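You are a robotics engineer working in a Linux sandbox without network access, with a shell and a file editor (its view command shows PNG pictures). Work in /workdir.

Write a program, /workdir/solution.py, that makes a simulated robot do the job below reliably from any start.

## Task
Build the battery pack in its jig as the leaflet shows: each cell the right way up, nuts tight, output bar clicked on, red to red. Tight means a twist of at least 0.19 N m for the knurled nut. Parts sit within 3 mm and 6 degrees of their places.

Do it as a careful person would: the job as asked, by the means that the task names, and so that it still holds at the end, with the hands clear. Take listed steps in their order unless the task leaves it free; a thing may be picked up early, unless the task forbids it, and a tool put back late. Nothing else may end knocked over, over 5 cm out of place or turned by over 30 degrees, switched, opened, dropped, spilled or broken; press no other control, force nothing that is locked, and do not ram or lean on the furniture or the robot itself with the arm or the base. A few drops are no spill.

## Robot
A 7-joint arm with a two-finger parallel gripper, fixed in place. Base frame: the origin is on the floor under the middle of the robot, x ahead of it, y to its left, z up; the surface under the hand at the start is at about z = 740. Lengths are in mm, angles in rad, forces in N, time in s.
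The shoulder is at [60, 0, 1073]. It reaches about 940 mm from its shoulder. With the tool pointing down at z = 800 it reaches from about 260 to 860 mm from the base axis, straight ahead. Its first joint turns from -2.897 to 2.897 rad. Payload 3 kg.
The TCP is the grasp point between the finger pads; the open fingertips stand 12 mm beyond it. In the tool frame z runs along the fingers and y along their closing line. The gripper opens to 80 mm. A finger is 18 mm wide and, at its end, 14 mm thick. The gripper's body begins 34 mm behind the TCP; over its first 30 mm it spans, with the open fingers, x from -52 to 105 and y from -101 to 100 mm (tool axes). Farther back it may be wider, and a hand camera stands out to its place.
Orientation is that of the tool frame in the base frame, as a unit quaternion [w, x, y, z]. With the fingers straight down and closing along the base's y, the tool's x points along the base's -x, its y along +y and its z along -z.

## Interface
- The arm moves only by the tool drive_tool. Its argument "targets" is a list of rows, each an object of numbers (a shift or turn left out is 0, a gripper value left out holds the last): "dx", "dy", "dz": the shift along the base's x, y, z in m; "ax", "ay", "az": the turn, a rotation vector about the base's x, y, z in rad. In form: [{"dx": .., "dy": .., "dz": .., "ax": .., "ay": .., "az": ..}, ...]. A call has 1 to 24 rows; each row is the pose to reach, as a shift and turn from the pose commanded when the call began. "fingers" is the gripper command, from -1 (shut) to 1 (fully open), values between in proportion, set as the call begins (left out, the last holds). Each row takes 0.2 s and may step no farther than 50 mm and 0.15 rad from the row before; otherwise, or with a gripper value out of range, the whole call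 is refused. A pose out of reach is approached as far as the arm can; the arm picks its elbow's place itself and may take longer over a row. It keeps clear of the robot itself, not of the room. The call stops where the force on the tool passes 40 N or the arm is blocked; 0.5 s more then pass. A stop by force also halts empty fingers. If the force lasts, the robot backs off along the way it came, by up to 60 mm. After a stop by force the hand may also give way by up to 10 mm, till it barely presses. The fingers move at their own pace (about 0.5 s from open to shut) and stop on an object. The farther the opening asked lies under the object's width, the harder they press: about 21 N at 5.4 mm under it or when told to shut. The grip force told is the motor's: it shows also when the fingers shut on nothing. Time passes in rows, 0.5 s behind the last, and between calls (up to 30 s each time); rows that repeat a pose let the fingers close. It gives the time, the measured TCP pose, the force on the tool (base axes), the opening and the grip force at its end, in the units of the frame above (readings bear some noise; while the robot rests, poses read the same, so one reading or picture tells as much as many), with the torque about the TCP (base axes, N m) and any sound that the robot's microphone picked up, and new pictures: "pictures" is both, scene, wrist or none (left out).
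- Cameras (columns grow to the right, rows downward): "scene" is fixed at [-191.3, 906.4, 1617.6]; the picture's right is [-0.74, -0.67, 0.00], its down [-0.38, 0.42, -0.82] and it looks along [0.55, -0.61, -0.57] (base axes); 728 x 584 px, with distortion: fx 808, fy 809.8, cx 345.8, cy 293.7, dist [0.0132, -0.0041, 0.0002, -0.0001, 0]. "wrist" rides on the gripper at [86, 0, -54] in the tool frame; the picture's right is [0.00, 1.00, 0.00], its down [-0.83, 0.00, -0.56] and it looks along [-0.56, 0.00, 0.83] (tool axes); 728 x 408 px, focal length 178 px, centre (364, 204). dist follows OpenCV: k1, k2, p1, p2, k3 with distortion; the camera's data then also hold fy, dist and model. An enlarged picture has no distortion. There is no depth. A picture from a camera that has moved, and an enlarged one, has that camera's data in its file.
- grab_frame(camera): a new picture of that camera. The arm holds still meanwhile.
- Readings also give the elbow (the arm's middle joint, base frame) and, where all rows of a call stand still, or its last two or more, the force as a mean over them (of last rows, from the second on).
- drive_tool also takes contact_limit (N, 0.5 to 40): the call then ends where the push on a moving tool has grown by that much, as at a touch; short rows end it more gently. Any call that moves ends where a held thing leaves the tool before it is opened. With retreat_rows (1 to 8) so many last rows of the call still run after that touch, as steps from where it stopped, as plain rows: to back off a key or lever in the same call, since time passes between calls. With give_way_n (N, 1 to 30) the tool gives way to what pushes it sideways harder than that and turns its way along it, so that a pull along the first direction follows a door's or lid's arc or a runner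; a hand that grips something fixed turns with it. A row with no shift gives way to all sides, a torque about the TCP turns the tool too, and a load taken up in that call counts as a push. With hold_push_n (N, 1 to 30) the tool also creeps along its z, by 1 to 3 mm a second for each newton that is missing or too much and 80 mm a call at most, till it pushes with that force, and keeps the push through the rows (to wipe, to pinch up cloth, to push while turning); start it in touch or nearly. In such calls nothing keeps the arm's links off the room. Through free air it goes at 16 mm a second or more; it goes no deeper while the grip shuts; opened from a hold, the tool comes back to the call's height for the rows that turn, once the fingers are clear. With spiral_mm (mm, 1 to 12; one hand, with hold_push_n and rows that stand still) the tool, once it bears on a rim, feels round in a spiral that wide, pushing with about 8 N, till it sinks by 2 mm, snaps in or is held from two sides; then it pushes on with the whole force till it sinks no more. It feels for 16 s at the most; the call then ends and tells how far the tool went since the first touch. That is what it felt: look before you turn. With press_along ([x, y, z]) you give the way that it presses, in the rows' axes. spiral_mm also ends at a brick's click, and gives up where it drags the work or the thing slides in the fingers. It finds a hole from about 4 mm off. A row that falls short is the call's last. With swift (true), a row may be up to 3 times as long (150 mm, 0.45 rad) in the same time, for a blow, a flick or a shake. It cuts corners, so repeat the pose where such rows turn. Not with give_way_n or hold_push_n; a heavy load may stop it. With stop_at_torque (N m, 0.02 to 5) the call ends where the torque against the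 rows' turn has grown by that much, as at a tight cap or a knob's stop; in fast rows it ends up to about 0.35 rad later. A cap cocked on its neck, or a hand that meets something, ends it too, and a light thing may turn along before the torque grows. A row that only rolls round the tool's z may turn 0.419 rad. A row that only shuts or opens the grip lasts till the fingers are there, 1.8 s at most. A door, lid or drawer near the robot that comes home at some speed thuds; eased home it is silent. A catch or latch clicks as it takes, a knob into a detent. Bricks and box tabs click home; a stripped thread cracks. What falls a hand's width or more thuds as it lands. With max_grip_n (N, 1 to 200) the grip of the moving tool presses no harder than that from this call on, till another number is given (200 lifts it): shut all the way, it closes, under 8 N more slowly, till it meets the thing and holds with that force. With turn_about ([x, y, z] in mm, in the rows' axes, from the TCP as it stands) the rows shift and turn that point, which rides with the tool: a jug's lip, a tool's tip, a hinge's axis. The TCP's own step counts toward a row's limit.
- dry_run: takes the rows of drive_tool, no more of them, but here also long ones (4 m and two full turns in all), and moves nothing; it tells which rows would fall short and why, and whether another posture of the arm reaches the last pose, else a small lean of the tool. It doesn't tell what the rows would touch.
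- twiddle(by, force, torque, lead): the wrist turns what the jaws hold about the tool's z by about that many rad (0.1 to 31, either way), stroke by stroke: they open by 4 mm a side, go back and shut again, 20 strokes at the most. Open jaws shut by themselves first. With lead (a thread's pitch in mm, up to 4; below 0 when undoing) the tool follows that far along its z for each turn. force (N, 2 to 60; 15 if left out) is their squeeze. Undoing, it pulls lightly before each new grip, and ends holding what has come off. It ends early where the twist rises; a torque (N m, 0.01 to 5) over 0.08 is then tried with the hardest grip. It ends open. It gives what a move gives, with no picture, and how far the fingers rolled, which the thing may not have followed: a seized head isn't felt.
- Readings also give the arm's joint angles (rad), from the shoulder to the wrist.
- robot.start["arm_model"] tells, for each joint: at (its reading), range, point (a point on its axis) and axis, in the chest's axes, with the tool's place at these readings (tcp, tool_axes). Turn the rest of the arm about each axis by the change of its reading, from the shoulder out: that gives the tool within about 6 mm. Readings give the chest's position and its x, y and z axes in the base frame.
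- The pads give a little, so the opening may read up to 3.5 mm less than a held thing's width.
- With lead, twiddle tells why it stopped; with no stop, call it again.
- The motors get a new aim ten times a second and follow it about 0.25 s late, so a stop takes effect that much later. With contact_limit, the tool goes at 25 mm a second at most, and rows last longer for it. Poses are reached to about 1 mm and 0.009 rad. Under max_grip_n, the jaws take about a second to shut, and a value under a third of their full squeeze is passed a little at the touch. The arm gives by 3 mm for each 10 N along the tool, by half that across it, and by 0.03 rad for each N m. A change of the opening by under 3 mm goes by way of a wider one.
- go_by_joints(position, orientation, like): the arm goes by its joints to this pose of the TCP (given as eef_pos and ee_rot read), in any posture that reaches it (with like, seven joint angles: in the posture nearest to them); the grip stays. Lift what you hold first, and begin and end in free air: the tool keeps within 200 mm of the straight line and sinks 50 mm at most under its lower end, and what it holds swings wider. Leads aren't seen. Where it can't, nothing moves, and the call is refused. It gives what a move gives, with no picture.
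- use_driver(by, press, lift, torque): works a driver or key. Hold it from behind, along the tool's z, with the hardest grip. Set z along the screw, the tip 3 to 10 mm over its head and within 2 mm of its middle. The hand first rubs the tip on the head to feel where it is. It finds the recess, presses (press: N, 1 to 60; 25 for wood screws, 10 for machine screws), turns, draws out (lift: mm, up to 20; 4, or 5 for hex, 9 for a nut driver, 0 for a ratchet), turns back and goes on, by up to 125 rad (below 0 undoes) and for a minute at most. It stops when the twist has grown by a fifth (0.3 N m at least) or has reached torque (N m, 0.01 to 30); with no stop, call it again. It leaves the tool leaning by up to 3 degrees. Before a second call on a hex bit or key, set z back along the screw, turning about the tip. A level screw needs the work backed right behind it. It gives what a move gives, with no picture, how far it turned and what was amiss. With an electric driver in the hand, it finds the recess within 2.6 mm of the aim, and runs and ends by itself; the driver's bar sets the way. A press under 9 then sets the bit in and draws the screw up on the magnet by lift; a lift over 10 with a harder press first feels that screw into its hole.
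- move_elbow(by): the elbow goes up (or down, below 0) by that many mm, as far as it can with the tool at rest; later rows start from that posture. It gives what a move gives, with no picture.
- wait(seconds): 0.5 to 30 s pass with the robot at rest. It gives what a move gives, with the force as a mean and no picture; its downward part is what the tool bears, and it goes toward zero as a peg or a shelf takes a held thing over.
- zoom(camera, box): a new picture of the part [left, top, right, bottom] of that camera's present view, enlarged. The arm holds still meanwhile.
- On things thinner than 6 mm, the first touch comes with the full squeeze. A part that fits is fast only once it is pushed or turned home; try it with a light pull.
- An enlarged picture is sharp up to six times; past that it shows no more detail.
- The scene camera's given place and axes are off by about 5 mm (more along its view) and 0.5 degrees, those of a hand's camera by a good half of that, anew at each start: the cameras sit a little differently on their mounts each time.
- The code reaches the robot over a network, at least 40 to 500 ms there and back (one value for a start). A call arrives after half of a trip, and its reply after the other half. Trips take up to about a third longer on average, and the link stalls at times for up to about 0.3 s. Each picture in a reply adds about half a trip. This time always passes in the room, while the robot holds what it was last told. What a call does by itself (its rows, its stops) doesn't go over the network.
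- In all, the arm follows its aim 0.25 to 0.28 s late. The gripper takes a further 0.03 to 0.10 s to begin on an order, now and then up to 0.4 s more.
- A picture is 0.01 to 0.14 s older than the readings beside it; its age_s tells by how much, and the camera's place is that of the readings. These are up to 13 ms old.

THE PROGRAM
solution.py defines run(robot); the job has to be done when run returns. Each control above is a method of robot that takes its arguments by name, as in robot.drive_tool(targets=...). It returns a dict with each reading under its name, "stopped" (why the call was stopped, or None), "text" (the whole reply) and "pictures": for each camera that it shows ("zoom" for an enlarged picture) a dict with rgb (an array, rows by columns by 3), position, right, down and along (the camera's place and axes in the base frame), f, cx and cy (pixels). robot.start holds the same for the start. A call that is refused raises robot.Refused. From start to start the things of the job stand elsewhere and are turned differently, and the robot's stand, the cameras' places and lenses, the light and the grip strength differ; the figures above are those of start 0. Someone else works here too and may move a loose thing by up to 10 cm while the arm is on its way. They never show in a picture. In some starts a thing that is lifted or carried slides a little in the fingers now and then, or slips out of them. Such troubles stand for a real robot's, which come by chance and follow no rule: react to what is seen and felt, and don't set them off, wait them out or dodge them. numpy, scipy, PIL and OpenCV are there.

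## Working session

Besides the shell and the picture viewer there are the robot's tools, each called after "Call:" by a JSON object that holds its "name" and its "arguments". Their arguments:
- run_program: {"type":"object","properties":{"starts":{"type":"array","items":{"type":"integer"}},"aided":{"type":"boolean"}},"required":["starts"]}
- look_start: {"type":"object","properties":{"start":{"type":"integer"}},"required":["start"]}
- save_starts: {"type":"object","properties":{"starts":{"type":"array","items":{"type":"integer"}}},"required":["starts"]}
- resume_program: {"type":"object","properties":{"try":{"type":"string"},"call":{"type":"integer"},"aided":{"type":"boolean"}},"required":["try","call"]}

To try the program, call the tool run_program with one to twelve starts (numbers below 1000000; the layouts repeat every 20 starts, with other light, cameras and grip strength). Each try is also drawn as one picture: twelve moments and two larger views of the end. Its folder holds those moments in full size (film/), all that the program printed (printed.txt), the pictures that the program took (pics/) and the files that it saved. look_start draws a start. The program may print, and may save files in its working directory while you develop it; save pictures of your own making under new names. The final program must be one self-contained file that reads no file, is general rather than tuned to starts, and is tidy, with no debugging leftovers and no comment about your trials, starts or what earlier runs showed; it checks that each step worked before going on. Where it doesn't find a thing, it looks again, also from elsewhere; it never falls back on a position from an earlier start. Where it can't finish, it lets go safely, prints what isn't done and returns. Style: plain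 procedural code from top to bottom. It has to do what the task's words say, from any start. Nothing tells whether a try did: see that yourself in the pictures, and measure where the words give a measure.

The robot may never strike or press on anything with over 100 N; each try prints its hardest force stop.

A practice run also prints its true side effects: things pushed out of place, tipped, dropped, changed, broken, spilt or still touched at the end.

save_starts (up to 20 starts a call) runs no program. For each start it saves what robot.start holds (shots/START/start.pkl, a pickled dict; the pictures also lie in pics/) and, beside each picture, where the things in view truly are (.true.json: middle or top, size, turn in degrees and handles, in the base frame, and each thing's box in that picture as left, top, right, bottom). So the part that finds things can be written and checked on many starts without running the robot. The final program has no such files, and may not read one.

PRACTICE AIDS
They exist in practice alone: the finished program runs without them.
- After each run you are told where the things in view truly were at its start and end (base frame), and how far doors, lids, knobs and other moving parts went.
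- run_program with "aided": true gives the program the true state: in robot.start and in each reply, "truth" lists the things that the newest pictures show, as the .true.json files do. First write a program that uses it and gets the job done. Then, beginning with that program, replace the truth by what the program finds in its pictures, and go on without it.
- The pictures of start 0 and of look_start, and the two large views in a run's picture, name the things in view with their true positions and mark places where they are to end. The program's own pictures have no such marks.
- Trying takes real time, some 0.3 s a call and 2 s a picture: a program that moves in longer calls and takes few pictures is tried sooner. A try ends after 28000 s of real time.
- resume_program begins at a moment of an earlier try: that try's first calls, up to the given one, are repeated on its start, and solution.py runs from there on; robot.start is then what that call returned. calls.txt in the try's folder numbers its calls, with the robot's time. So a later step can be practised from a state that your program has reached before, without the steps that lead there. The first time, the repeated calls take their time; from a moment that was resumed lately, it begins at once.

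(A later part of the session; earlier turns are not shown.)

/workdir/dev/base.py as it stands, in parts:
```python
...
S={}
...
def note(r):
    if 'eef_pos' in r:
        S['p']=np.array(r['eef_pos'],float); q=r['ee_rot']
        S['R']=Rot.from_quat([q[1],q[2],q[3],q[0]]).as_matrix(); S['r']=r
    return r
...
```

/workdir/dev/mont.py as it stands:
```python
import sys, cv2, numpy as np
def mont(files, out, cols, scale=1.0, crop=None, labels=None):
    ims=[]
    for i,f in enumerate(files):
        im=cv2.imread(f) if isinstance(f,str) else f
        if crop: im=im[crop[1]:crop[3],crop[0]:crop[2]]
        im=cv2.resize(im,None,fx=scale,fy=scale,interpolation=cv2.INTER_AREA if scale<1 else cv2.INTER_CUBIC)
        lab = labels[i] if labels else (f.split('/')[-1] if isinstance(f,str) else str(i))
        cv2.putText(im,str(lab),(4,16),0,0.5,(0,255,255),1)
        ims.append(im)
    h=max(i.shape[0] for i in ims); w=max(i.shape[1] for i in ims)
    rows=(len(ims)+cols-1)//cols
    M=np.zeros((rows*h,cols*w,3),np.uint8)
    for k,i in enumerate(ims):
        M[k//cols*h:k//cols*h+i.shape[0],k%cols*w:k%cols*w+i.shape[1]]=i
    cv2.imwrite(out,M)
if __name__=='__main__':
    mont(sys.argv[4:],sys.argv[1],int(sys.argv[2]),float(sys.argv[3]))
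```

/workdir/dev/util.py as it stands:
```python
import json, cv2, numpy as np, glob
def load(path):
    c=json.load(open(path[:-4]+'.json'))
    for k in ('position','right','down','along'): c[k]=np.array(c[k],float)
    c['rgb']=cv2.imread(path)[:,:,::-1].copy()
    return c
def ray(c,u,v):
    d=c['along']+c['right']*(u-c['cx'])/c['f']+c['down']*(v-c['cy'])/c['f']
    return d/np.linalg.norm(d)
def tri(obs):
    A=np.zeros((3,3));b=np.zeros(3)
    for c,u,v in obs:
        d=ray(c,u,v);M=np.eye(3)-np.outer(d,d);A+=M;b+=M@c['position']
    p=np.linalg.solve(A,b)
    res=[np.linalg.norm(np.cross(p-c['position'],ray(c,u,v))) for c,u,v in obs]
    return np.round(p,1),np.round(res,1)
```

View /workdir/dev/m1.png

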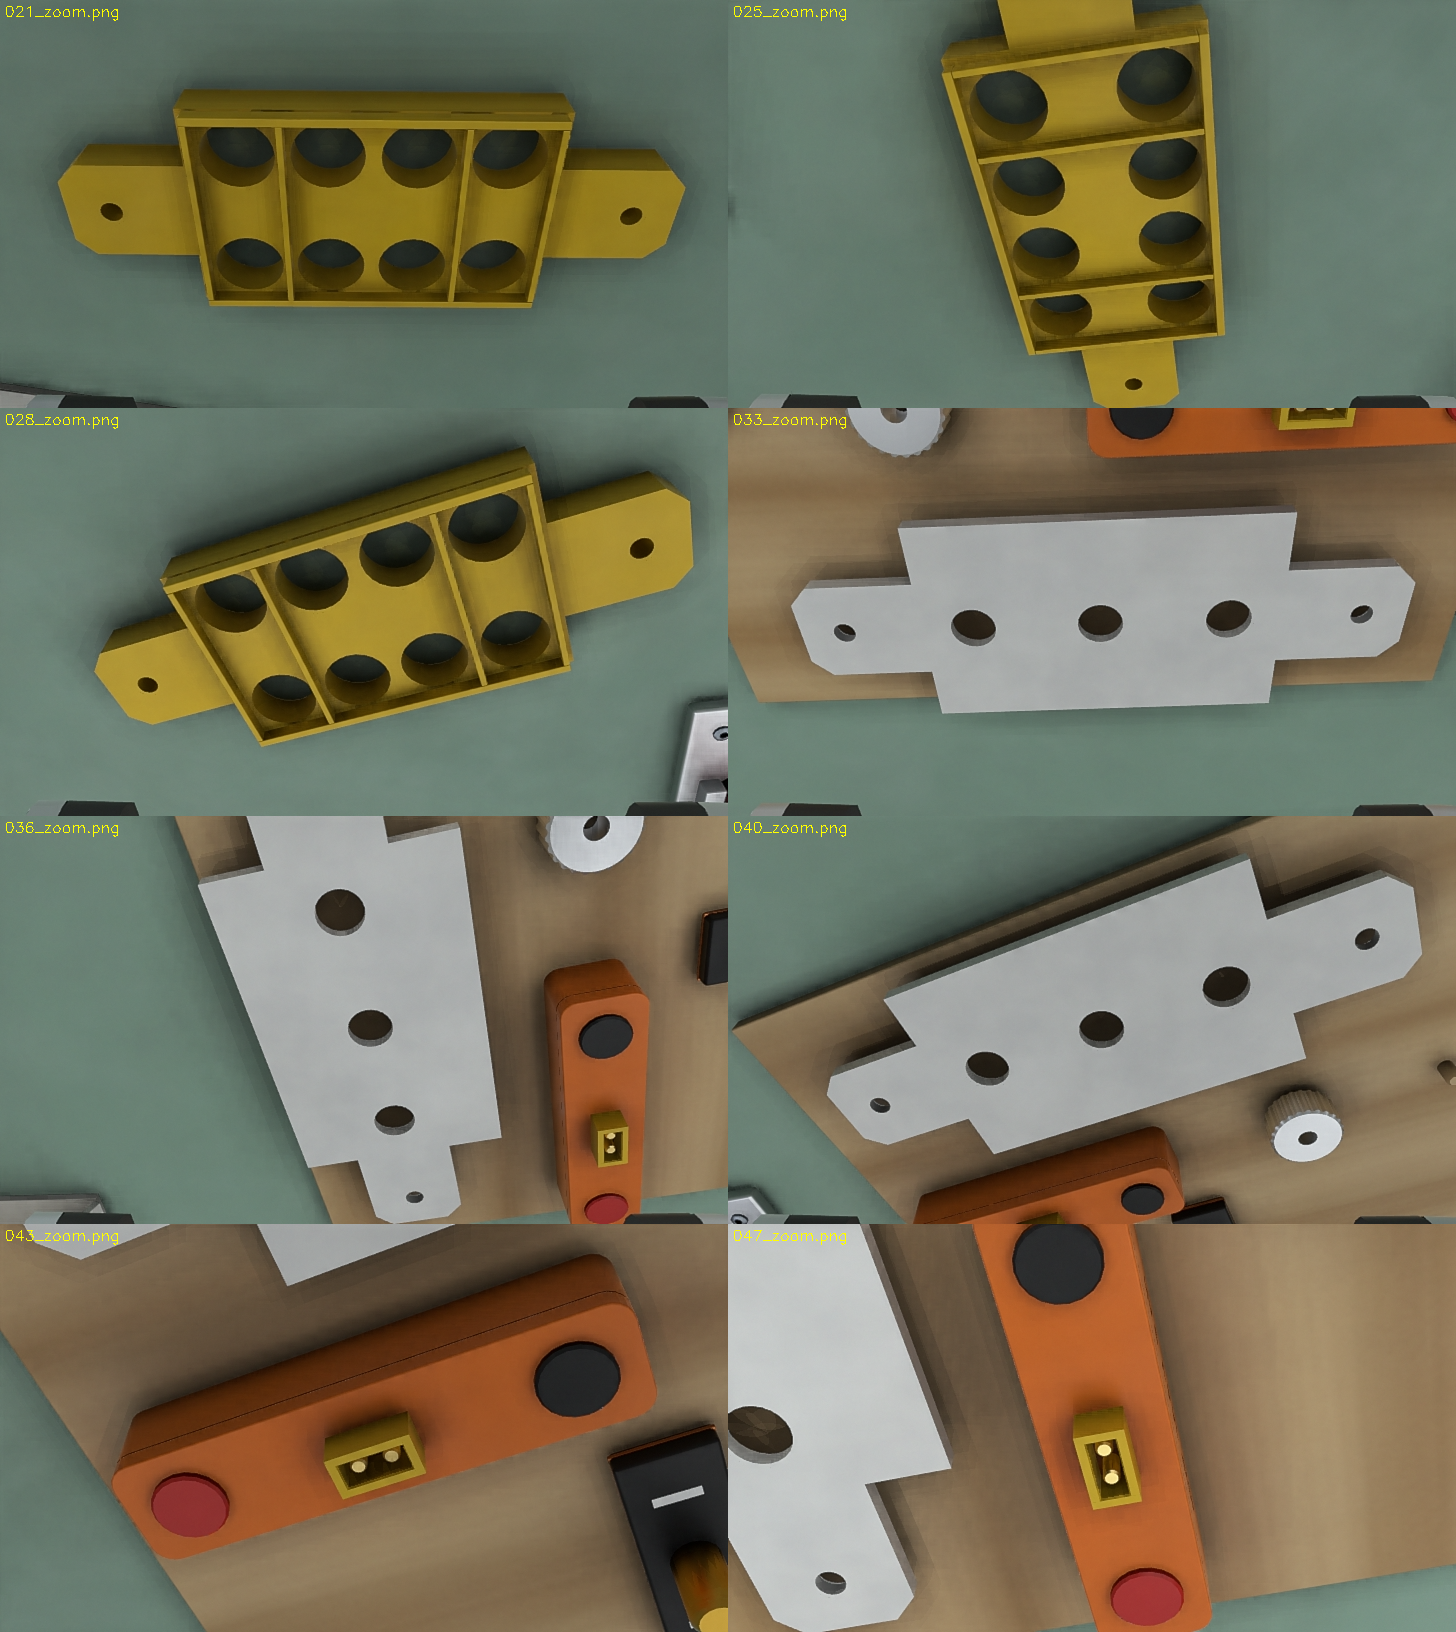

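View /workdir/dev/m2.png

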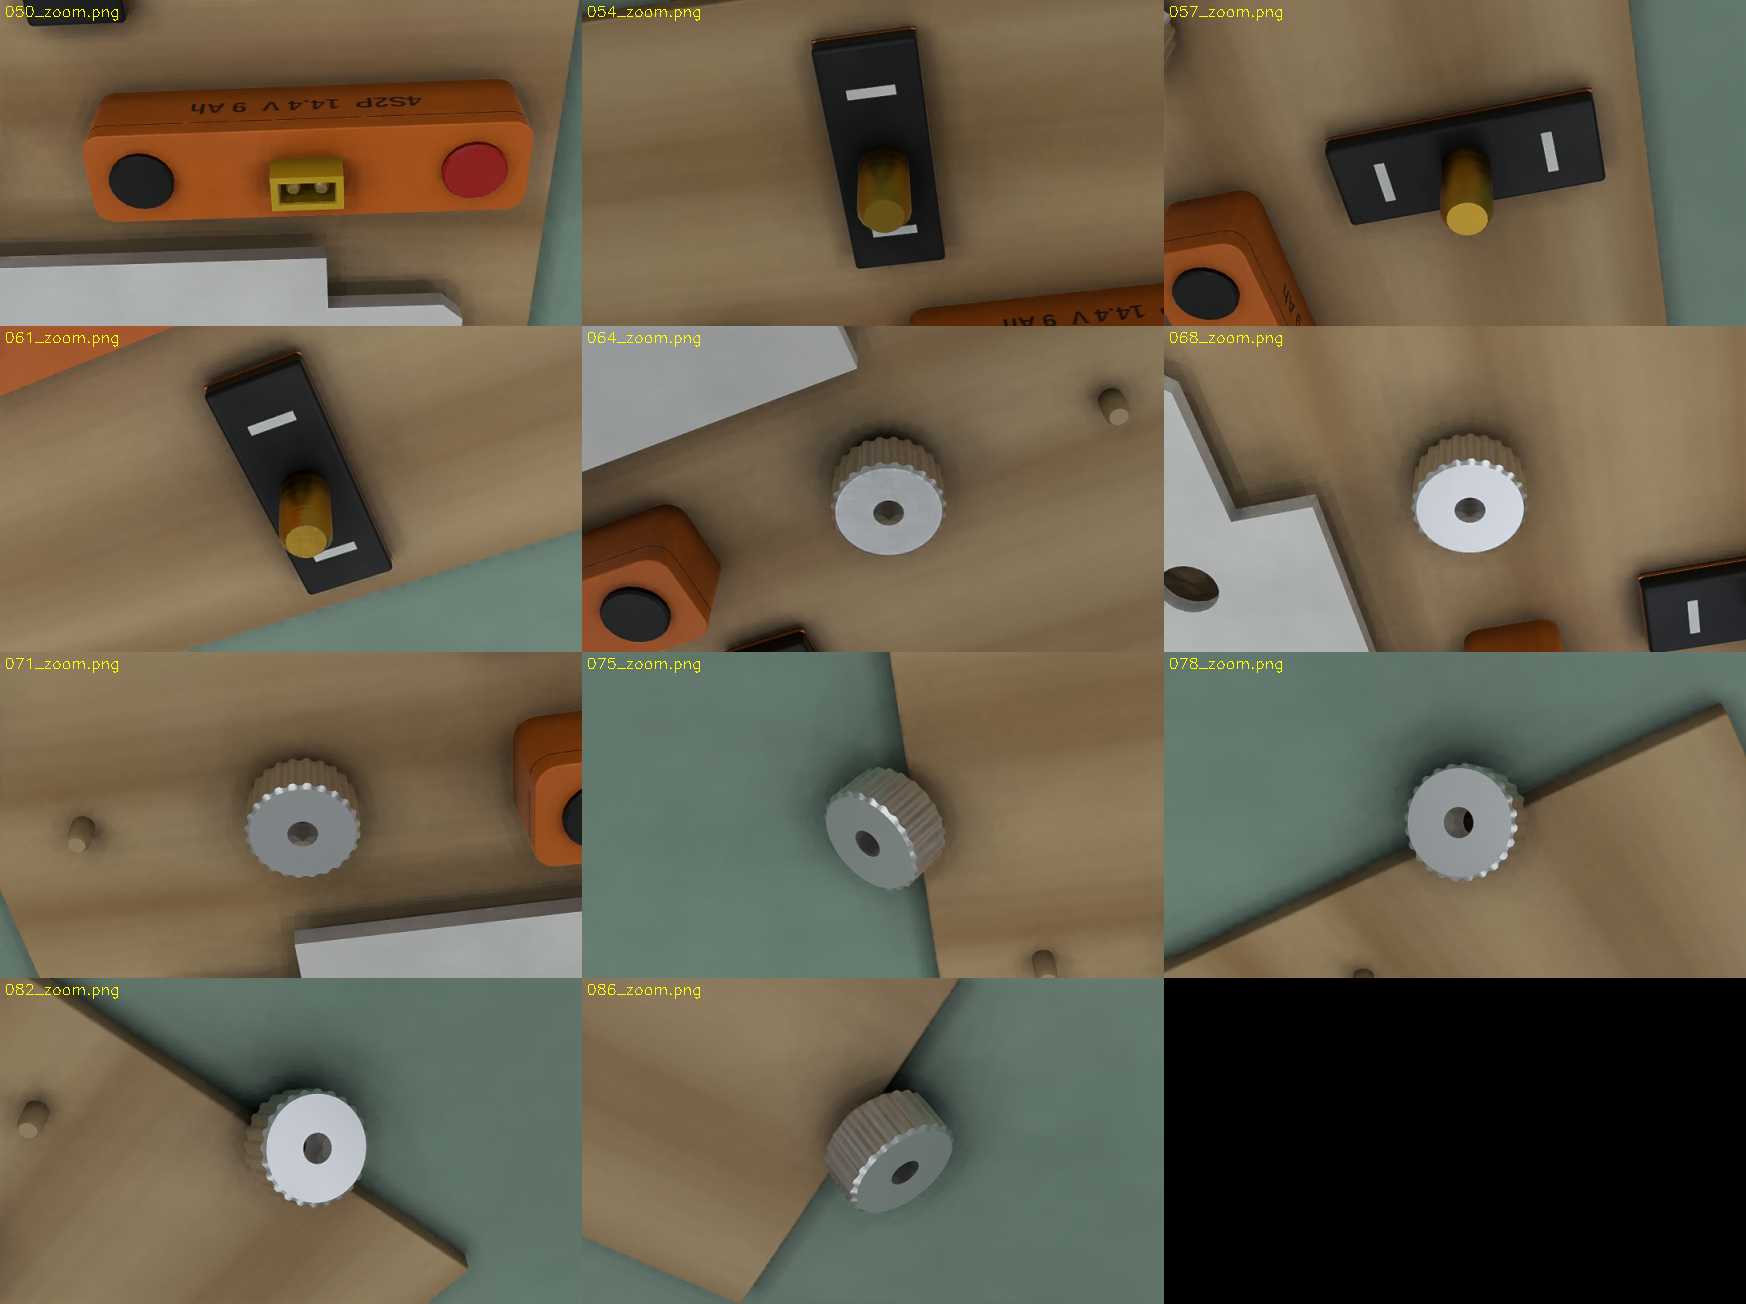

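View /workdir/dev/m3.png

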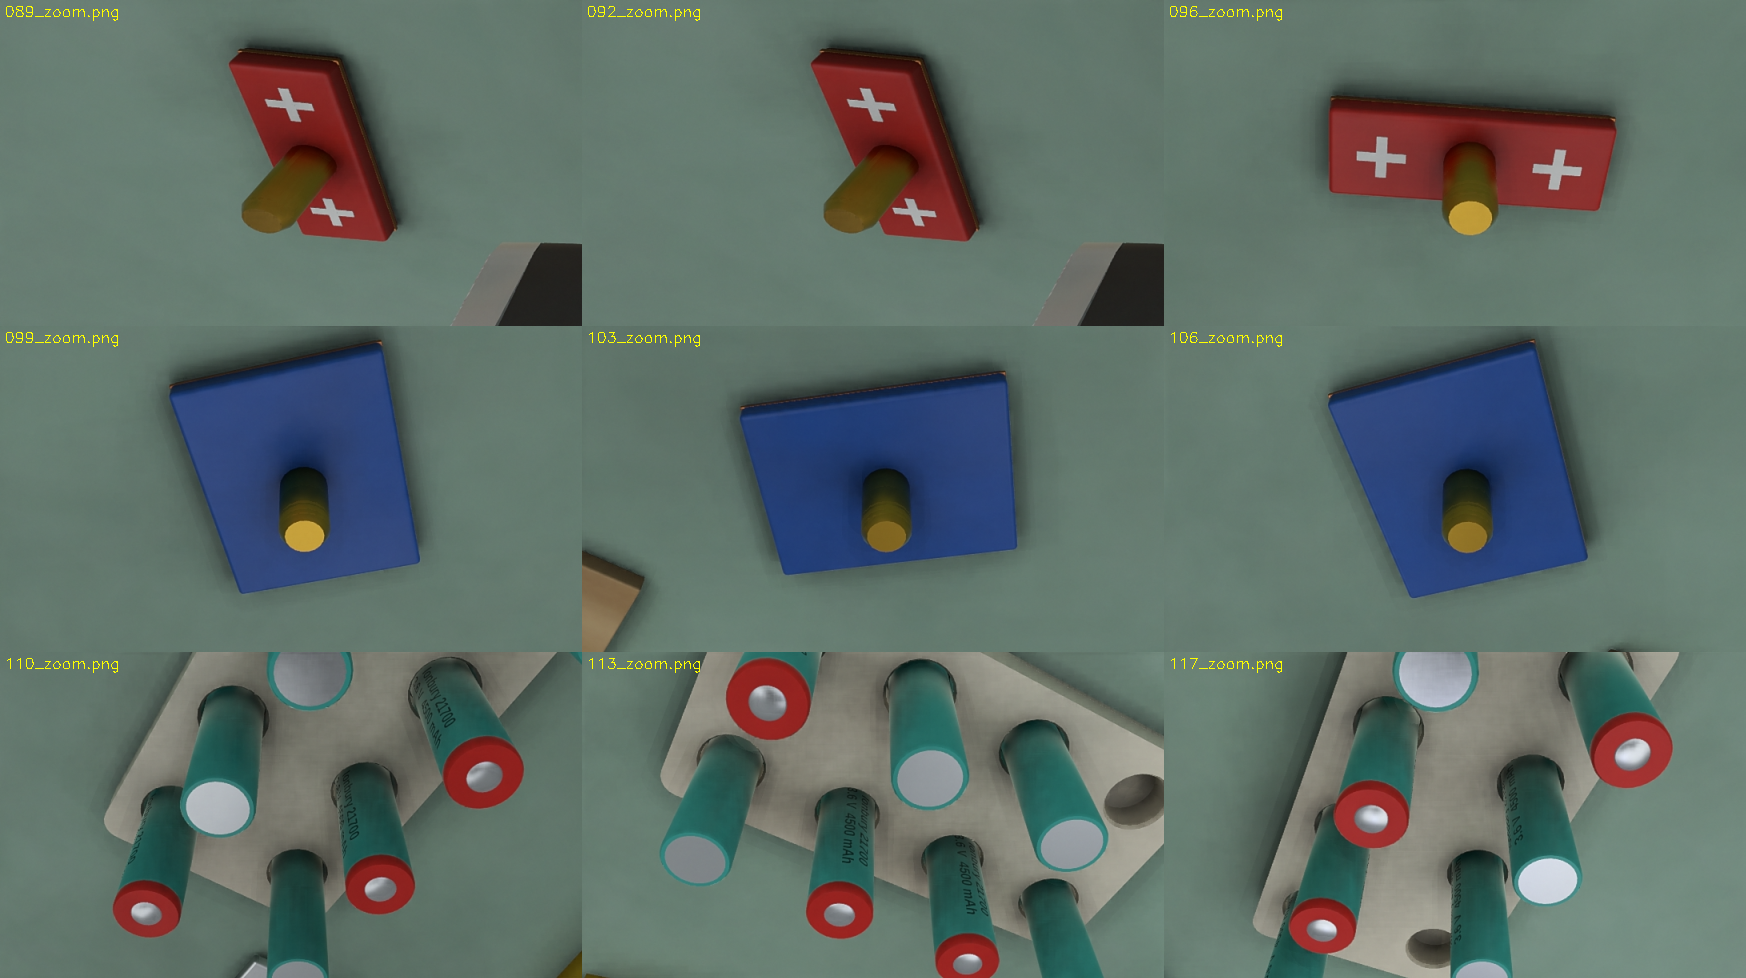

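```bash
cd /workdir; cat > dev/eng.py <<'EOF'
import numpy as np, cv2
from scipy.spatial.transform import Rotation as Rot
from scipy.spatial import ConvexHull
from scipy.optimize import least_squares
def pose(p=(0,0,0),w=(0,0,0)):
    T=np.eye(4);T[:3,:3]=Rot.from_rotvec(w).as_matrix();T[:3,3]=p;return T
def camT(c):
    T=np.eye(4);R=np.c_[c['right'],c['down'],c['along']]
    U,_,V=np.linalg.svd(R);T[:3,:3]=U@V;T[:3,3]=c['position'];return T
def app(T,P): return P@T[:3,:3].T+T[:3,3]
def pix(c,Q): return np.c_[c['cx']+c['f']*Q[:,0]/Q[:,2],c['cy']+c['f']*Q[:,1]/Q[:,2]]
def ring(x,y,z,r,n=24):
    a=(np.arange(n)+.5)*2*np.pi/n
    return np.c_[x+r*np.cos(a),y+r*np.sin(a),np.full(n,z),-np.sin(a),np.cos(a),np.zeros(n)]
def seg(a,b,n):
    a=np.array(a,float);b=np.array(b,float);t=((np.arange(n)+1)/(n+1))[:,None]
    return np.c_[a+(b-a)*t,np.tile((b-a)/np.linalg.norm(b-a),(n,1))]
def poly(pts,z,n):
    return np.vstack([seg((*pts[i],z),(*pts[(i+1)%len(pts)],z),n) for i in range(len(pts))])
def rect(a,b,x=0,y=0): return [(x-a,y-b),(x+a,y-b),(x+a,y+b),(x-a,y+b)]
def prism(pts,z0,z1):
    P=np.array([(*p,z) for p in pts for z in (z0,z1)],float)
    return np.unique(np.round(ConvexHull(P).equations,6),axis=0)
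def cyl(x,y,r,z0,z1): return prism(ring(x,y,0,r,12)[:,:2],z0,z1)
def hidden(P,eye,solids,m=0.4):
    out=np.zeros(len(P),bool)
    for E in solids:
        a=P@E[:,:3].T+E[:,3]+m; d=(eye-P)@E[:,:3].T
        t=-a/np.where(abs(d)<1e-9,1e-9,d)
        lo=np.where(d<0,t,0).max(1);hi=np.where(d>=0,t,1).min(1)
        out|=np.maximum(lo,0)<np.minimum(hi,1)
    return out
def rod(x,y,r,z0,z1,eye,n=8):
    d=eye[:2]-[x,y];L=np.linalg.norm(d);a=np.arctan2(d[1],d[0]);b=np.arccos(min(1,r/L))
    return np.vstack([seg((x+r*np.cos(a+s*b),y+r*np.sin(a+s*b),z0),(x+r*np.cos(a+s*b),y+r*np.sin(a+s*b),z1),n) for s in (1,-1)])
def search(c,uv,n,R):
    if 'im' not in c: c['im']=cv2.GaussianBlur(np.sqrt(c['rgb'].astype(np.float32)*255),(0,0),0.8)
    s=np.arange(-R-1,R+1.01,0.5);t=np.c_[-n[:,1],n[:,0]]
    prof=0
    for k in (-1.5,0,1.5):
        X=(uv+t*k)[:,None,:]+n[:,None,:]*s[None,:,None]
        prof=prof+cv2.remap(c['im'],X[...,0].astype(np.float32),X[...,1].astype(np.float32),cv2.INTER_LINEAR,borderMode=cv2.BORDER_REPLICATE)/3
    g=np.linalg.norm(prof[:,2:]-prof[:,:-2],axis=2);s=s[1:-1]
    pk=(g[:,1:-1]>=g[:,2:])&(g[:,1:-1]>g[:,:-2])
    sc=np.minimum(g[:,1:-1],12)*pk*np.exp(-0.5*(s[1:-1]/(0.6*R))**2)
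    i=sc.argmax(1)+1;k=np.arange(len(uv))
    a,b,cc=g[k,i-1],g[k,i],g[k,i+1]
    off=s[i]+0.25*(a-cc)/np.minimum(a-2*b+cc,-1e-6)
    return np.clip(off,-R,R),np.where(sc.max(1)>0,b,0)
def gfit(fun,x0,views,Rs,free=None,solids=None,prior=None,minG=2.5,draw=None):
    """fun(x,i)-> (samples in part frame, T camera<-part)"""
    x=np.array(x0,float);free=np.arange(len(x)) if free is None else np.array(free)
    for R in Rs:
        obs=[]
        for i,c in enumerate(views):
            Sm,T=fun(x,i);Q=app(T,Sm[:,:3]);uv=pix(c,Q)
            t=pix(c,app(T,Sm[:,:3]+0.1*Sm[:,3:6]))-uv;t/=np.linalg.norm(t,axis=1)[:,None];n=np.c_[-t[:,1],t[:,0]]
            H,W=c['rgb'].shape[:2]
            ok=(uv[:,0]>4)&(uv[:,0]<W-5)&(uv[:,1]>4)&(uv[:,1]<H-5)
            if solids: ok&=~hidden(Sm[:,:3],np.linalg.inv(T)[:3,3],solids)
            off,g=search(c,uv,n,R);vis=ok.copy();ok&=g>minG
            obs.append((ok,(uv+n*off[:,None])[ok],n[ok],vis))
        def res(y,split=False):
            z=x.copy();z[free]=y;out=[]
            for i,c in enumerate(views):
                Sm,T=fun(z,i);ok,m,n,_=obs[i]
                out.append(((pix(c,app(T,Sm[ok,:3]))-m)*n).sum(1))
            if split:return out
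            if prior is not None: out.append(prior(z))
            return np.concatenate(out)
        r=least_squares(res,x[free],loss='cauchy',f_scale=max(0.4,R/6),x_scale='jac',max_nfev=15)
        x[free]=r.x
    rs=res(r.x,True)
    print('median px',np.round([np.median(abs(q)) for q in rs],2))
    if draw:
        ims=[]
        for i,c in enumerate(views):
            Sm,T=fun(x,i);uv=pix(c,app(T,Sm[:,:3]));im=c['rgb'][:,:,::-1].copy();ok,m,n,vis=obs[i]
            good=np.zeros(len(uv),bool);good[ok]=abs(rs[i])<1
            for p,gd in zip(uv[vis],good[vis]): cv2.circle(im,tuple(int(v) for v in p*16),16,(0,255,0) if gd else (255,0,255),-1,cv2.LINE_AA,4)
            ims.append(im)
        from mont import mont
        mont(ims[:8],draw,2)
    return x
EOF
cat > dev/cal1.py <<'EOF'
import sys; sys.path.insert(0,'dev')
from util import *; from eng import *
np.set_printoptions(precision=3,suppress=True,linewidth=200)
V=[load(f'runs/003_start0/pics/{n:03d}_zoom.png') for n in (4,12,21,30,39,48,57,66)]+[load(f'runs/004_start0/pics/{n:03d}_zoom.png') for n in (3,7,10,14,18)]
C=[camT(c) for c in V]
def jig(d,eye):
    a,b,px,py,hr,sx,sy,sz,sr,stx,stz,str_,pr,pz,rr=d
    L=[poly(rect(a,b),0,14)]
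    for i in (-1.5,-.5,.5,1.5):
        for j in (-.5,.5): L.append(ring(i*px,j*py,0,hr))
    for i in (-1,1):
        for j in (-1,1): L.append(ring(i*sx,j*sy,sz,sr,10))
        L.append(ring(i*stx,0,stz,str_,10));L.append(rod(i*stx,0,rr,pz+8,stz-5,eye));L.append(rod(i*stx,0,pr,5,pz-3,eye))
    return np.vstack(L)
solids=[prism(rect(56,36),-20,0)]+[cyl(s*81,0,8,-10,45) for s in(-1,1)]+[cyl(s*81,0,4,45,76) for s in(-1,1)]
d0=[56,36,26,42,12.3,99,40,-20,3.7,81,78,2.2,7,45,3]
def fun(x,i):
    T=np.linalg.inv(C[i]@pose(x[:3],x[3:6]/1000))@pose(x[6:9],(0,0,x[9]/1000))
    return jig(x[10:25],np.linalg.inv(T)[:3,3]),T
x=np.r_[np.zeros(6),621,121,768,1570.8,d0]
x=gfit(fun,x,V,[16,12,8,6],free=range(10),solids=solids);print(x)
x=gfit(fun,x,V,[8,6,5,4,3],free=[i for i in range(25) if i!=23],solids=solids,draw='dev/m1.png');print(x)
np.save('dev/cal1.npy',x)
EOF
python3 dev/cal1.py
```

```text
median px [1.31 1.1  1.17 1.29 1.18 1.12 1.22 1.08 0.92 0.84 1.   0.91 0.96]
[  -1.839   -0.599    0.861   -1.044   -1.831    0.078  620.796  119.892  767.837 1567.494   56.      36.      26.      42.      12.3     99.      40.     -20.       3.7     81.      78.       2.2
    7.      45.       3.   ]
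median px [0.34 0.16 0.54 0.3  0.32 0.17 0.24 0.26 0.39 0.18 0.41 0.16 0.21]
[  -1.798   -1.718   -0.846   -4.406   -2.049   -1.571  620.745  119.915  766.962 1568.789   57.071   35.989   27.023   42.046   12.003  100.15    40.019  -20.787    3.548   82.023   78.357    1.957
    6.875   45.       2.99 ]
```

View /workdir/dev/m1.png

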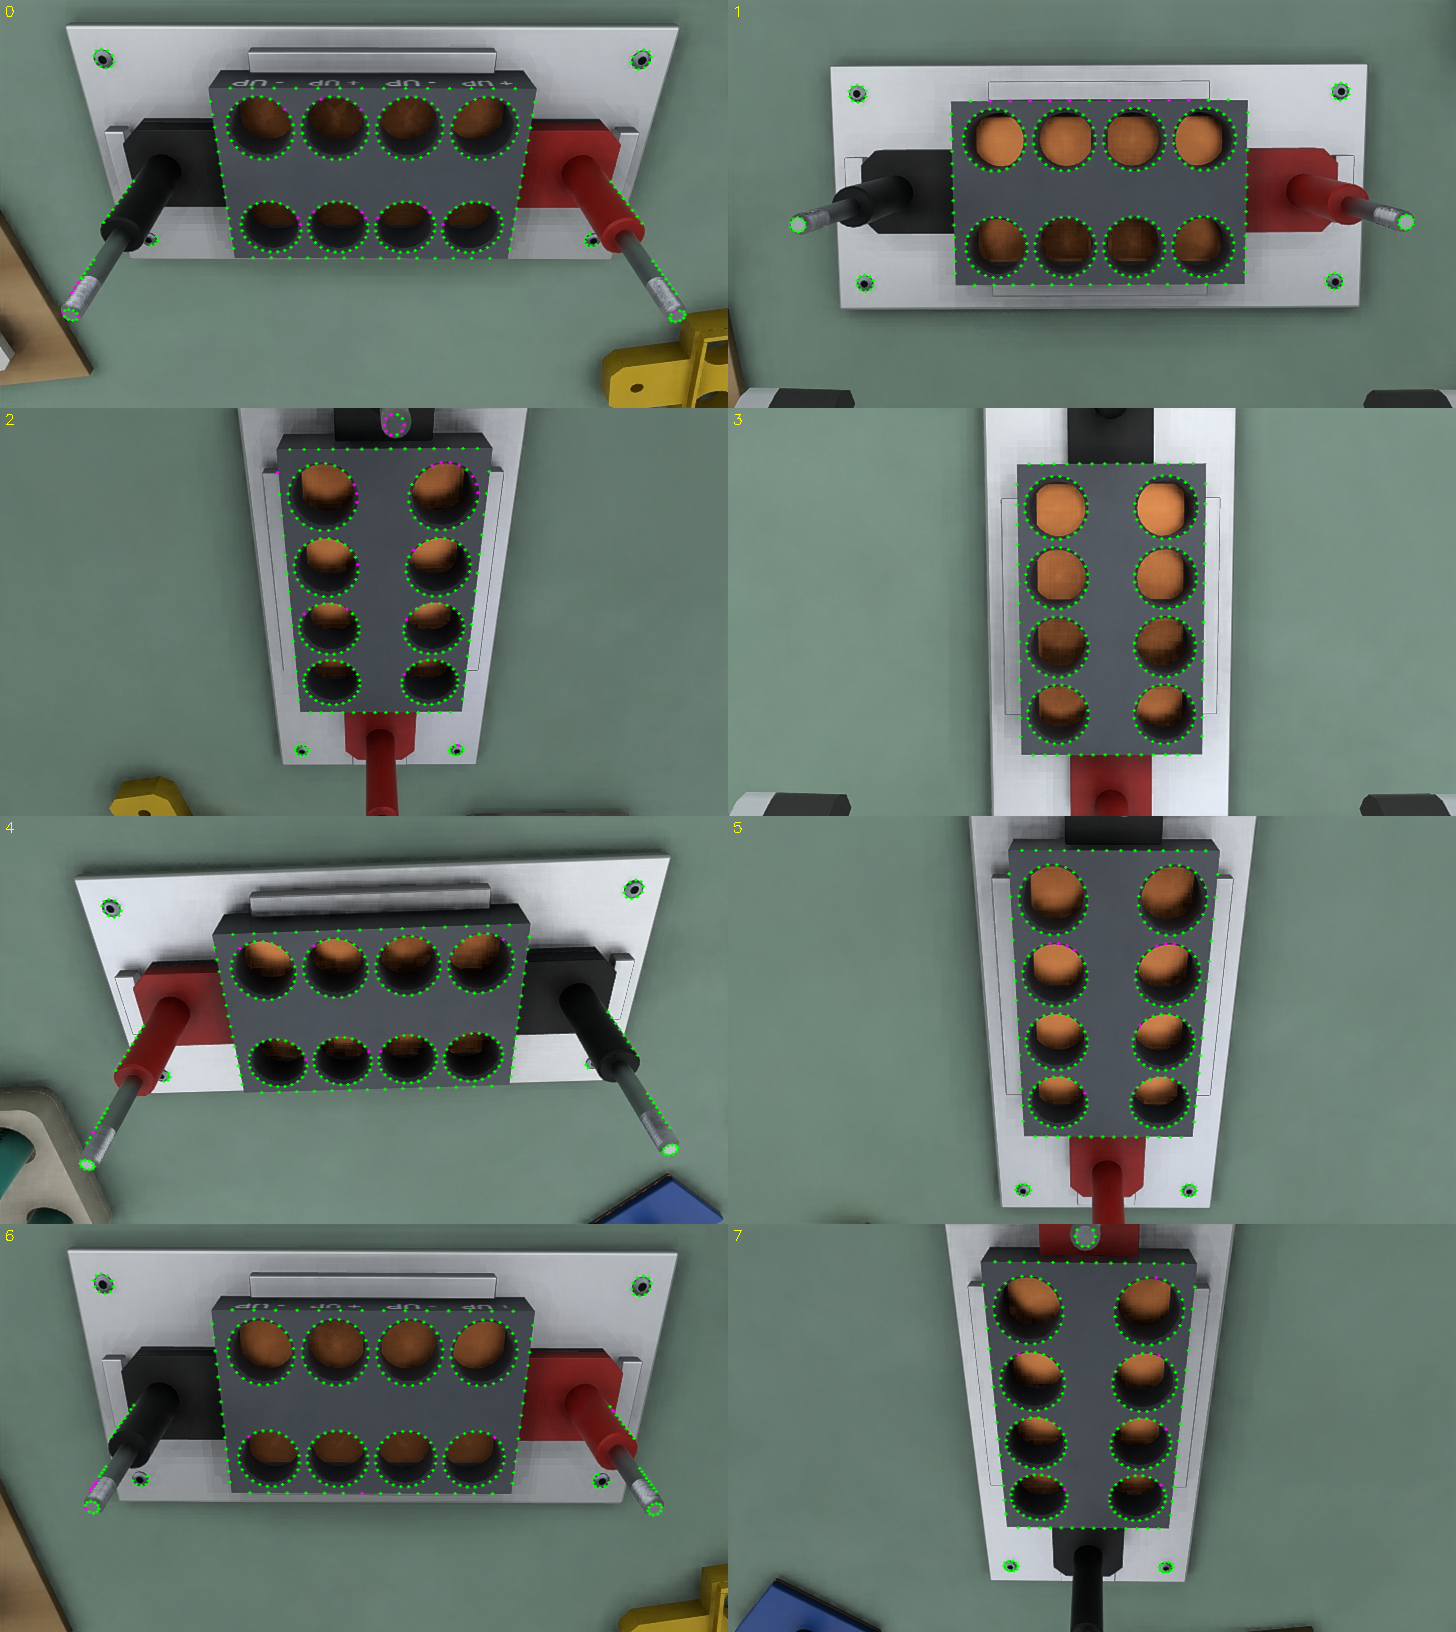

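```bash
cd /workdir; cat > dev/cal2.py <<'EOF'
import sys; sys.path.insert(0,'dev')
from util import *; from eng import *
from mont import mont
np.set_printoptions(precision=2,suppress=True,linewidth=200)
x=np.load('dev/cal1.npy');D=pose(x[:3],x[3:6]/1000)
def L(n):
    c=load(f'runs/004_start0/pics/{n:03d}_zoom.png');T=camT(c)@D
    c['position']=T[:3,3];c['right'],c['down'],c['along']=T[:3,:3].T;return c
def do(name,ns,model,p0,d0,names,solids,free=None,tiltfree=False):
    V=[L(n) for n in ns];C=[np.linalg.inv(camT(c)) for c in V]
    def fun(x,i):
        T=C[i]@pose(x[:3],(0,0,np.radians(x[3])))
        return model(x[4:],np.linalg.inv(T)[:3,3]),T
    x=np.r_[p0,d0].astype(float)
    x=gfit(fun,x,V,[10,8,6],free=range(4),solids=solids,prior=lambda z:(z[3:4]-p0[3])*0.01)
    x=gfit(fun,x,V,[8,6,5,4,3],solids=solids,draw=f'dev/f_{name}.png',prior=lambda z:(z[3:]-np.r_[p0[3],d0])*0.05)
    print(name,x[:4],{n:round(v,2) for n,v in zip(names.split(),x[4:].tolist())})
def ears(a,b,e,w,c): return [(-a,-b),(a,-b),(a,-w),(e-c,-w),(e,-w+c),(e,w-c),(e-c,w),(a,w),(a,b),(-a,b),(-a,w),(c-e,w),(-e,w-c),(-e,c-w),(c-e,-w),(-a,-w)]
def lid(d,eye):
    a,b,e,w,c,hx,hr,sx,sr,t=d
    return np.vstack([poly(ears(a,b,e,w,c),0,6),poly(ears(a,b,e,w,c),-t,6)]+[ring(i*hx,0,0,hr) for i in(-1,0,1)]+[ring(i*sx,0,0,sr,12) for i in(-1,1)])
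do('lid',(33,36,40),lid,[727,-155,759,-81],[57,36,96,18,6,40.5,7,82,3.3,4],'a b e w c hx hr sx sr t',[prism(rect(57,36),-4,0),prism(rect(96,18),-4,0)])
def upper(d,eye):
    a,b,e,w,c,ze,hr,zf,sx,sr,ra,rb,ia,ib,rx,rw,zb=d
    Ls=[poly(rect(ra,rb),0,10),poly(rect(ia,ib),0,10),poly(ears(a,b,e,w,c),zb,6)]
    for s in(-1,1):
        pts=[(s*a,-w),(s*(e-c),-w),(s*e,c-w),(s*e,w-c),(s*(e-c),w),(s*a,w)]
        Ls+=[seg((*pts[i],ze),(*pts[i+1],ze),6) for i in range(5)]+[ring(s*sx,0,ze,sr,12)]
        Ls+=[seg((s*rx+k*rw,-30,0),(s*rx+k*rw,30,0),10) for k in(-1,1)]
    Ls+=[ring(i*27,j*42,zf,hr) for i in(-1.5,-.5,.5,1.5) for j in(-.5,.5)]
    return np.vstack(Ls)
us=[prism(rect(57,36),-18,-6),prism(rect(96,18),-18,-6)]+[prism(rect(57,1.2,0,s*34),-6,0) for s in(-1,1)]+[prism(rect(1.2,35,s,0),-6,0) for s in(-55,-27,27,55)]
do('upper',(21,25,28),upper,[734,342,758,-79],[57,36,96,18,6,-5,11,-5,82,3.3,56,35,54,33,27,1,-18],'a b e w c ze hr zf sx sr ra rb ia ib rx rw zb',us)
def out(d,eye):
    a,b,dx,dr,dz,ca,cb,cz,zb=d
    return np.vstack([seg((-48,s*b,z),(48,s*b,z),16) for s in(-1,1) for z in (0,zb)]+[seg((s*a,-7,z),(s*a,7,z),6) for s in(-1,1) for z in (0,zb)]+[ring(s*dx,0,dz,dr) for s in(-1,1)]+[poly(rect(ca,cb),cz,5)])
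do('out',(43,47,50),out,[650,-114,768,-81],[54,13,40.5,8,1,8,4.3,7,-22],'a b dx dr dz ca cb cz zb',[prism(rect(54,13),-22,0),prism(rect(8,4.3),0,7)])
def bar(d,eye):
    a,b,zb,pr,tr,tz=d
    return np.vstack([poly(rect(a,b),0,10),poly(rect(a,b),zb,10),rod(0,0,pr,3,tz-3,eye),ring(0,0,tz,tr)])
nm='a b zb pr tr tz'
do('black',(54,57,61),bar,[592,-176,751,-81],[12,32,-5,6,4.5,22],nm,[prism(rect(12,32),-5,0),cyl(0,0,6,0,22)])
do('red',(89,96),bar,[465,-223,745,-58],[12,32,-5,6,4.5,22],nm,[prism(rect(12,32),-5,0),cyl(0,0,6,0,22)])
do('blue',(99,103,106),bar,[460,-35,745,-131],[25,32,-5,6,4.5,22],nm,[prism(rect(25,32),-5,0),cyl(0,0,6,0,22)])
def nut(d,eye):
    r,hr,R,zb=d
    return np.vstack([ring(0,0,0,r,36),ring(0,0,0,hr,16),rod(0,0,R,zb+2,-2,eye),ring(0,0,zb,R,36)])
do('nut',(64,68,71),nut,[666,-215,761,0],[11.5,3.2,12.3,-12],'r hr R zb',[cyl(0,0,12,-12,-1)])
def cell(d,eye):
    r,hr,R=d
    return np.vstack([ring(0,0,0,r,36),ring(0,0,0,hr,24),rod(0,0,R,-40,-3,eye)])
do('cellm',(110,113,117),cell,[493,345,815,0],[10.3,9,10.5],'r hr R',None)
do('cellp',(110,113,117),cell,[549,345,815,0],[10.3,4.5,10.5],'r hr R',None)
import cv2
mont([cv2.imread(f'dev/f_{n}.png')[:408] for n in 'lid upper out black nut cellm'.split()],'dev/m1.png',1,0.9)
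EOF
python3 dev/cal2.py
```

```text
median px [0.58 0.59 0.54]
median px [0.24 0.32 0.31]
lid [ 728.19 -155.4   758.76  -81.4 ] {'a': 57.22, 'b': 36.09, 'e': 96.26, 'w': 17.07, 'c': 6.05, 'hx': 40.6, 'hr': 7.04, 'sx': 82.19, 'sr': 3.32, 't': 4.98}
median px [0.48 0.48 0.4 ]
median px [0.2  0.33 0.17]
upper [734.33 341.39 757.99 -79.33] {'a': 58.26, 'b': 37.6, 'e': 96.24, 'w': 17.05, 'c': 6.0, 'ze': -4.86, 'hr': 11.03, 'zf': -4.79, 'sx': 82.15, 'sr': 3.32, 'ra': 55.01, 'rb': 35.45, 'ia': 53.16, 'ib': 32.87, 'rx': 27.05, 'rw': 0.93, 'zb': -14.19}
median px [0.69 0.96 0.92]
median px [0.37 0.77 0.17]
out [ 650.88 -113.74  766.52  -81.4 ] {'a': 53.93, 'b': 12.94, 'dx': 40.51, 'dr': 7.94, 'dz': 1.49, 'ca': 8.69, 'cb': 3.98, 'cz': 7.04, 'zb': -20.82}
median px [1.29 1.14 0.74]
median px [0.29 0.24 0.19]
black [ 592.77 -176.18  751.78  -81.44] {'a': 11.8, 'b': 32.01, 'zb': -4.9, 'pr': 5.89, 'tr': 4.5, 'tz': 21.86}
median px [1.74 0.98]
median px [0.33 0.36]
red [ 465.01 -222.88  745.93  -58.44] {'a': 11.41, 'b': 31.83, 'zb': -6.08, 'pr': 5.89, 'tr': 4.55, 'tz': 21.75}
median px [0.95 0.77 1.15]
median px [0.44 0.18 0.23]
blue [ 460.92  -34.99  746.17 -131.07] {'a': 25.09, 'b': 31.86, 'zb': -5.65, 'pr': 5.87, 'tr': 4.43, 'tz': 20.91}
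median px [0.93 1.24 1.44]
median px [0.78 0.12 0.49]
nut [ 666.5  -215.51  760.91   -0.7 ] {'r': 11.78, 'hr': 3.36, 'R': 12.78, 'zb': -10.54}
median px [0.36 0.29 0.28]
median px [0.32 0.16 0.2 ]
cellm [493.39 344.48 815.01   0.  ] {'r': 10.0, 'hr': 8.82, 'R': 10.43}
median px [0.78 0.87 0.68]
median px [0.43 0.28 0.58]
cellp [549.36 345.12 814.86  -0.  ] {'r': 10.0, 'hr': 4.8, 'R': 10.4}
```

View /workdir/dev/m1.png

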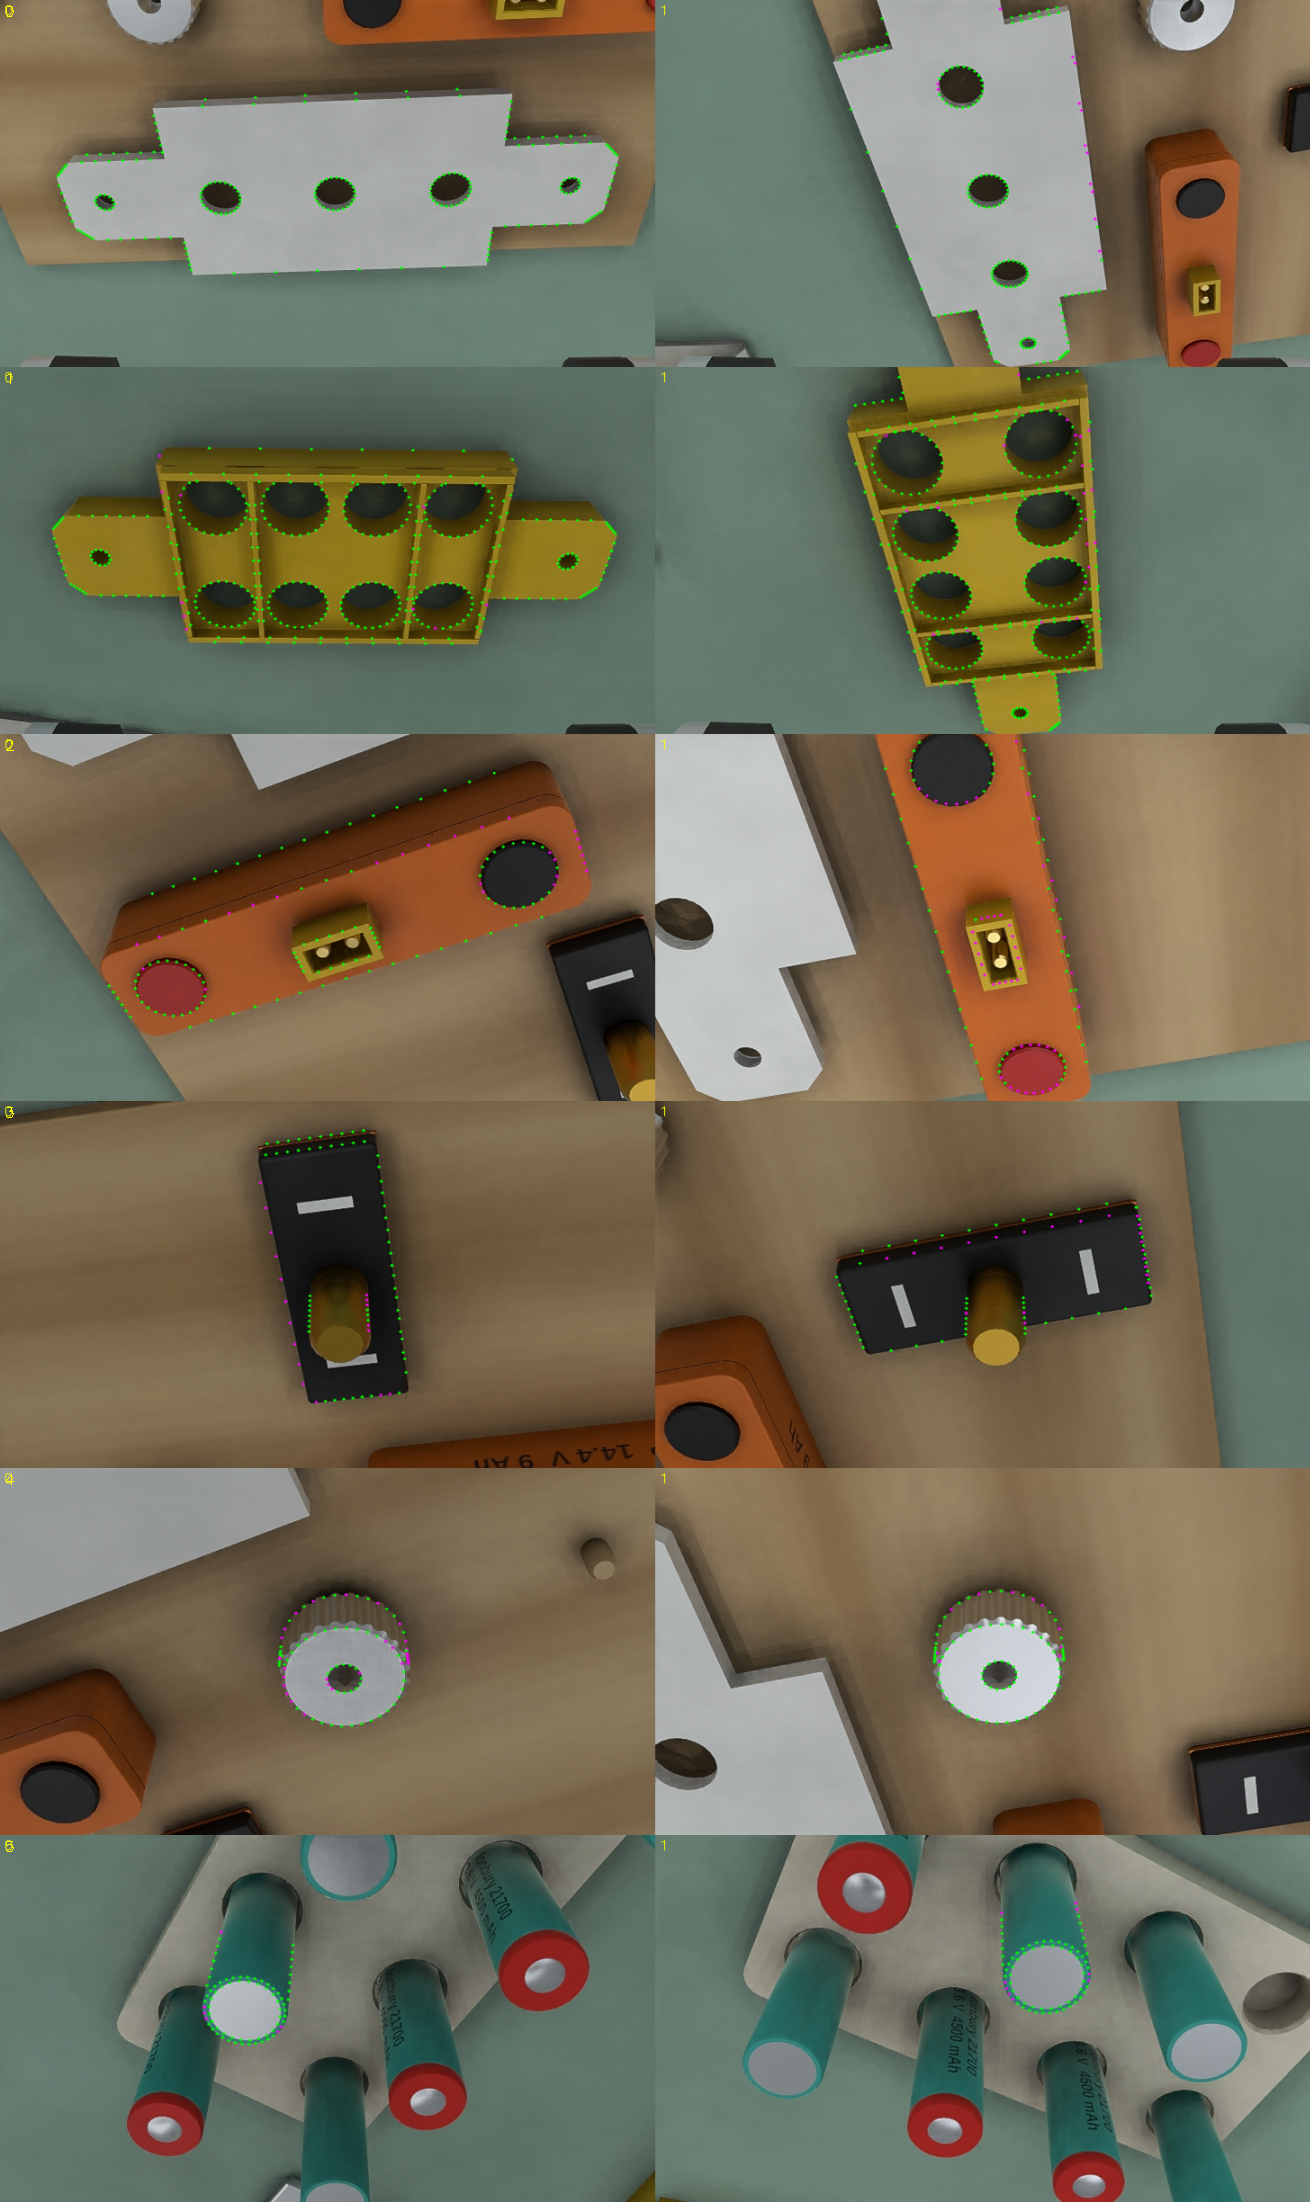

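```bash
cd /workdir; cat dev/base.py > solution.py; cat >> solution.py <<'EOF'
def rows(robot,d,w=(0,0,0),n=1,hold=0,**kw):
    v=np.r_[np.array(d,float)/1000,w]
    t=[dict(zip(('dx','dy','dz','ax','ay','az'),map(float,v*min(1,(i+1)/n)))) for i in range(n+hold)]
    S['c']=S['c']+d; S['cR']=Rot.from_rotvec(w).as_matrix()@S['cR']
    r=note(robot.drive_tool(targets=t,**kw))
    rep(f'{np.round(d,1)} n{n} h{hold}',r)
def rep(s,r):
    print(s,'t',r['clock'],'err',np.round(S['p']-S['c'],1),np.round(1000*Rot.from_matrix(S['R']@S['cR'].T).as_rotvec()),r['stopped'] or '')
def run(robot):
    note(robot.start); S['c']=S['p'].copy(); S['cR']=S['R'].copy()
    rows(robot,[140,70,-100],n=5)
    for i in range(2): rep('wait',note(robot.wait(seconds=1)))
    rows(robot,[0,0,0],n=1)
    rows(robot,[0,0,0],n=1,hold=5)
    for d in ([40,0,0],[-40,0,0],[0,40,0],[0,-40,0],[0,0,-40],[0,0,40]):
        rows(robot,d,n=2,hold=3)
    for ax in range(3):
        for s in (1,1,1,1,1,-1,-1,-1,-1,-1):
            d=np.zeros(3); d[ax]=0.4*s
            rows(robot,d,n=1,hold=1)
    rows(robot,[0,0,0],[0,0,1.5],n=11,hold=2)
    for i in range(8): rows(robot,[0,0,-4],n=2)
    rows(robot,[0,0,32],n=2)
    for i in range(3): rows(robot,[0,0,-10],n=2,contact_limit=4)
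    for i in range(6): rows(robot,[0,0,0],[0,0,-0.004],n=1)
    for i in range(6): rows(robot,[0,0,0],[0.004,0,0],n=1)
EOF
```

```text
(no output)
```

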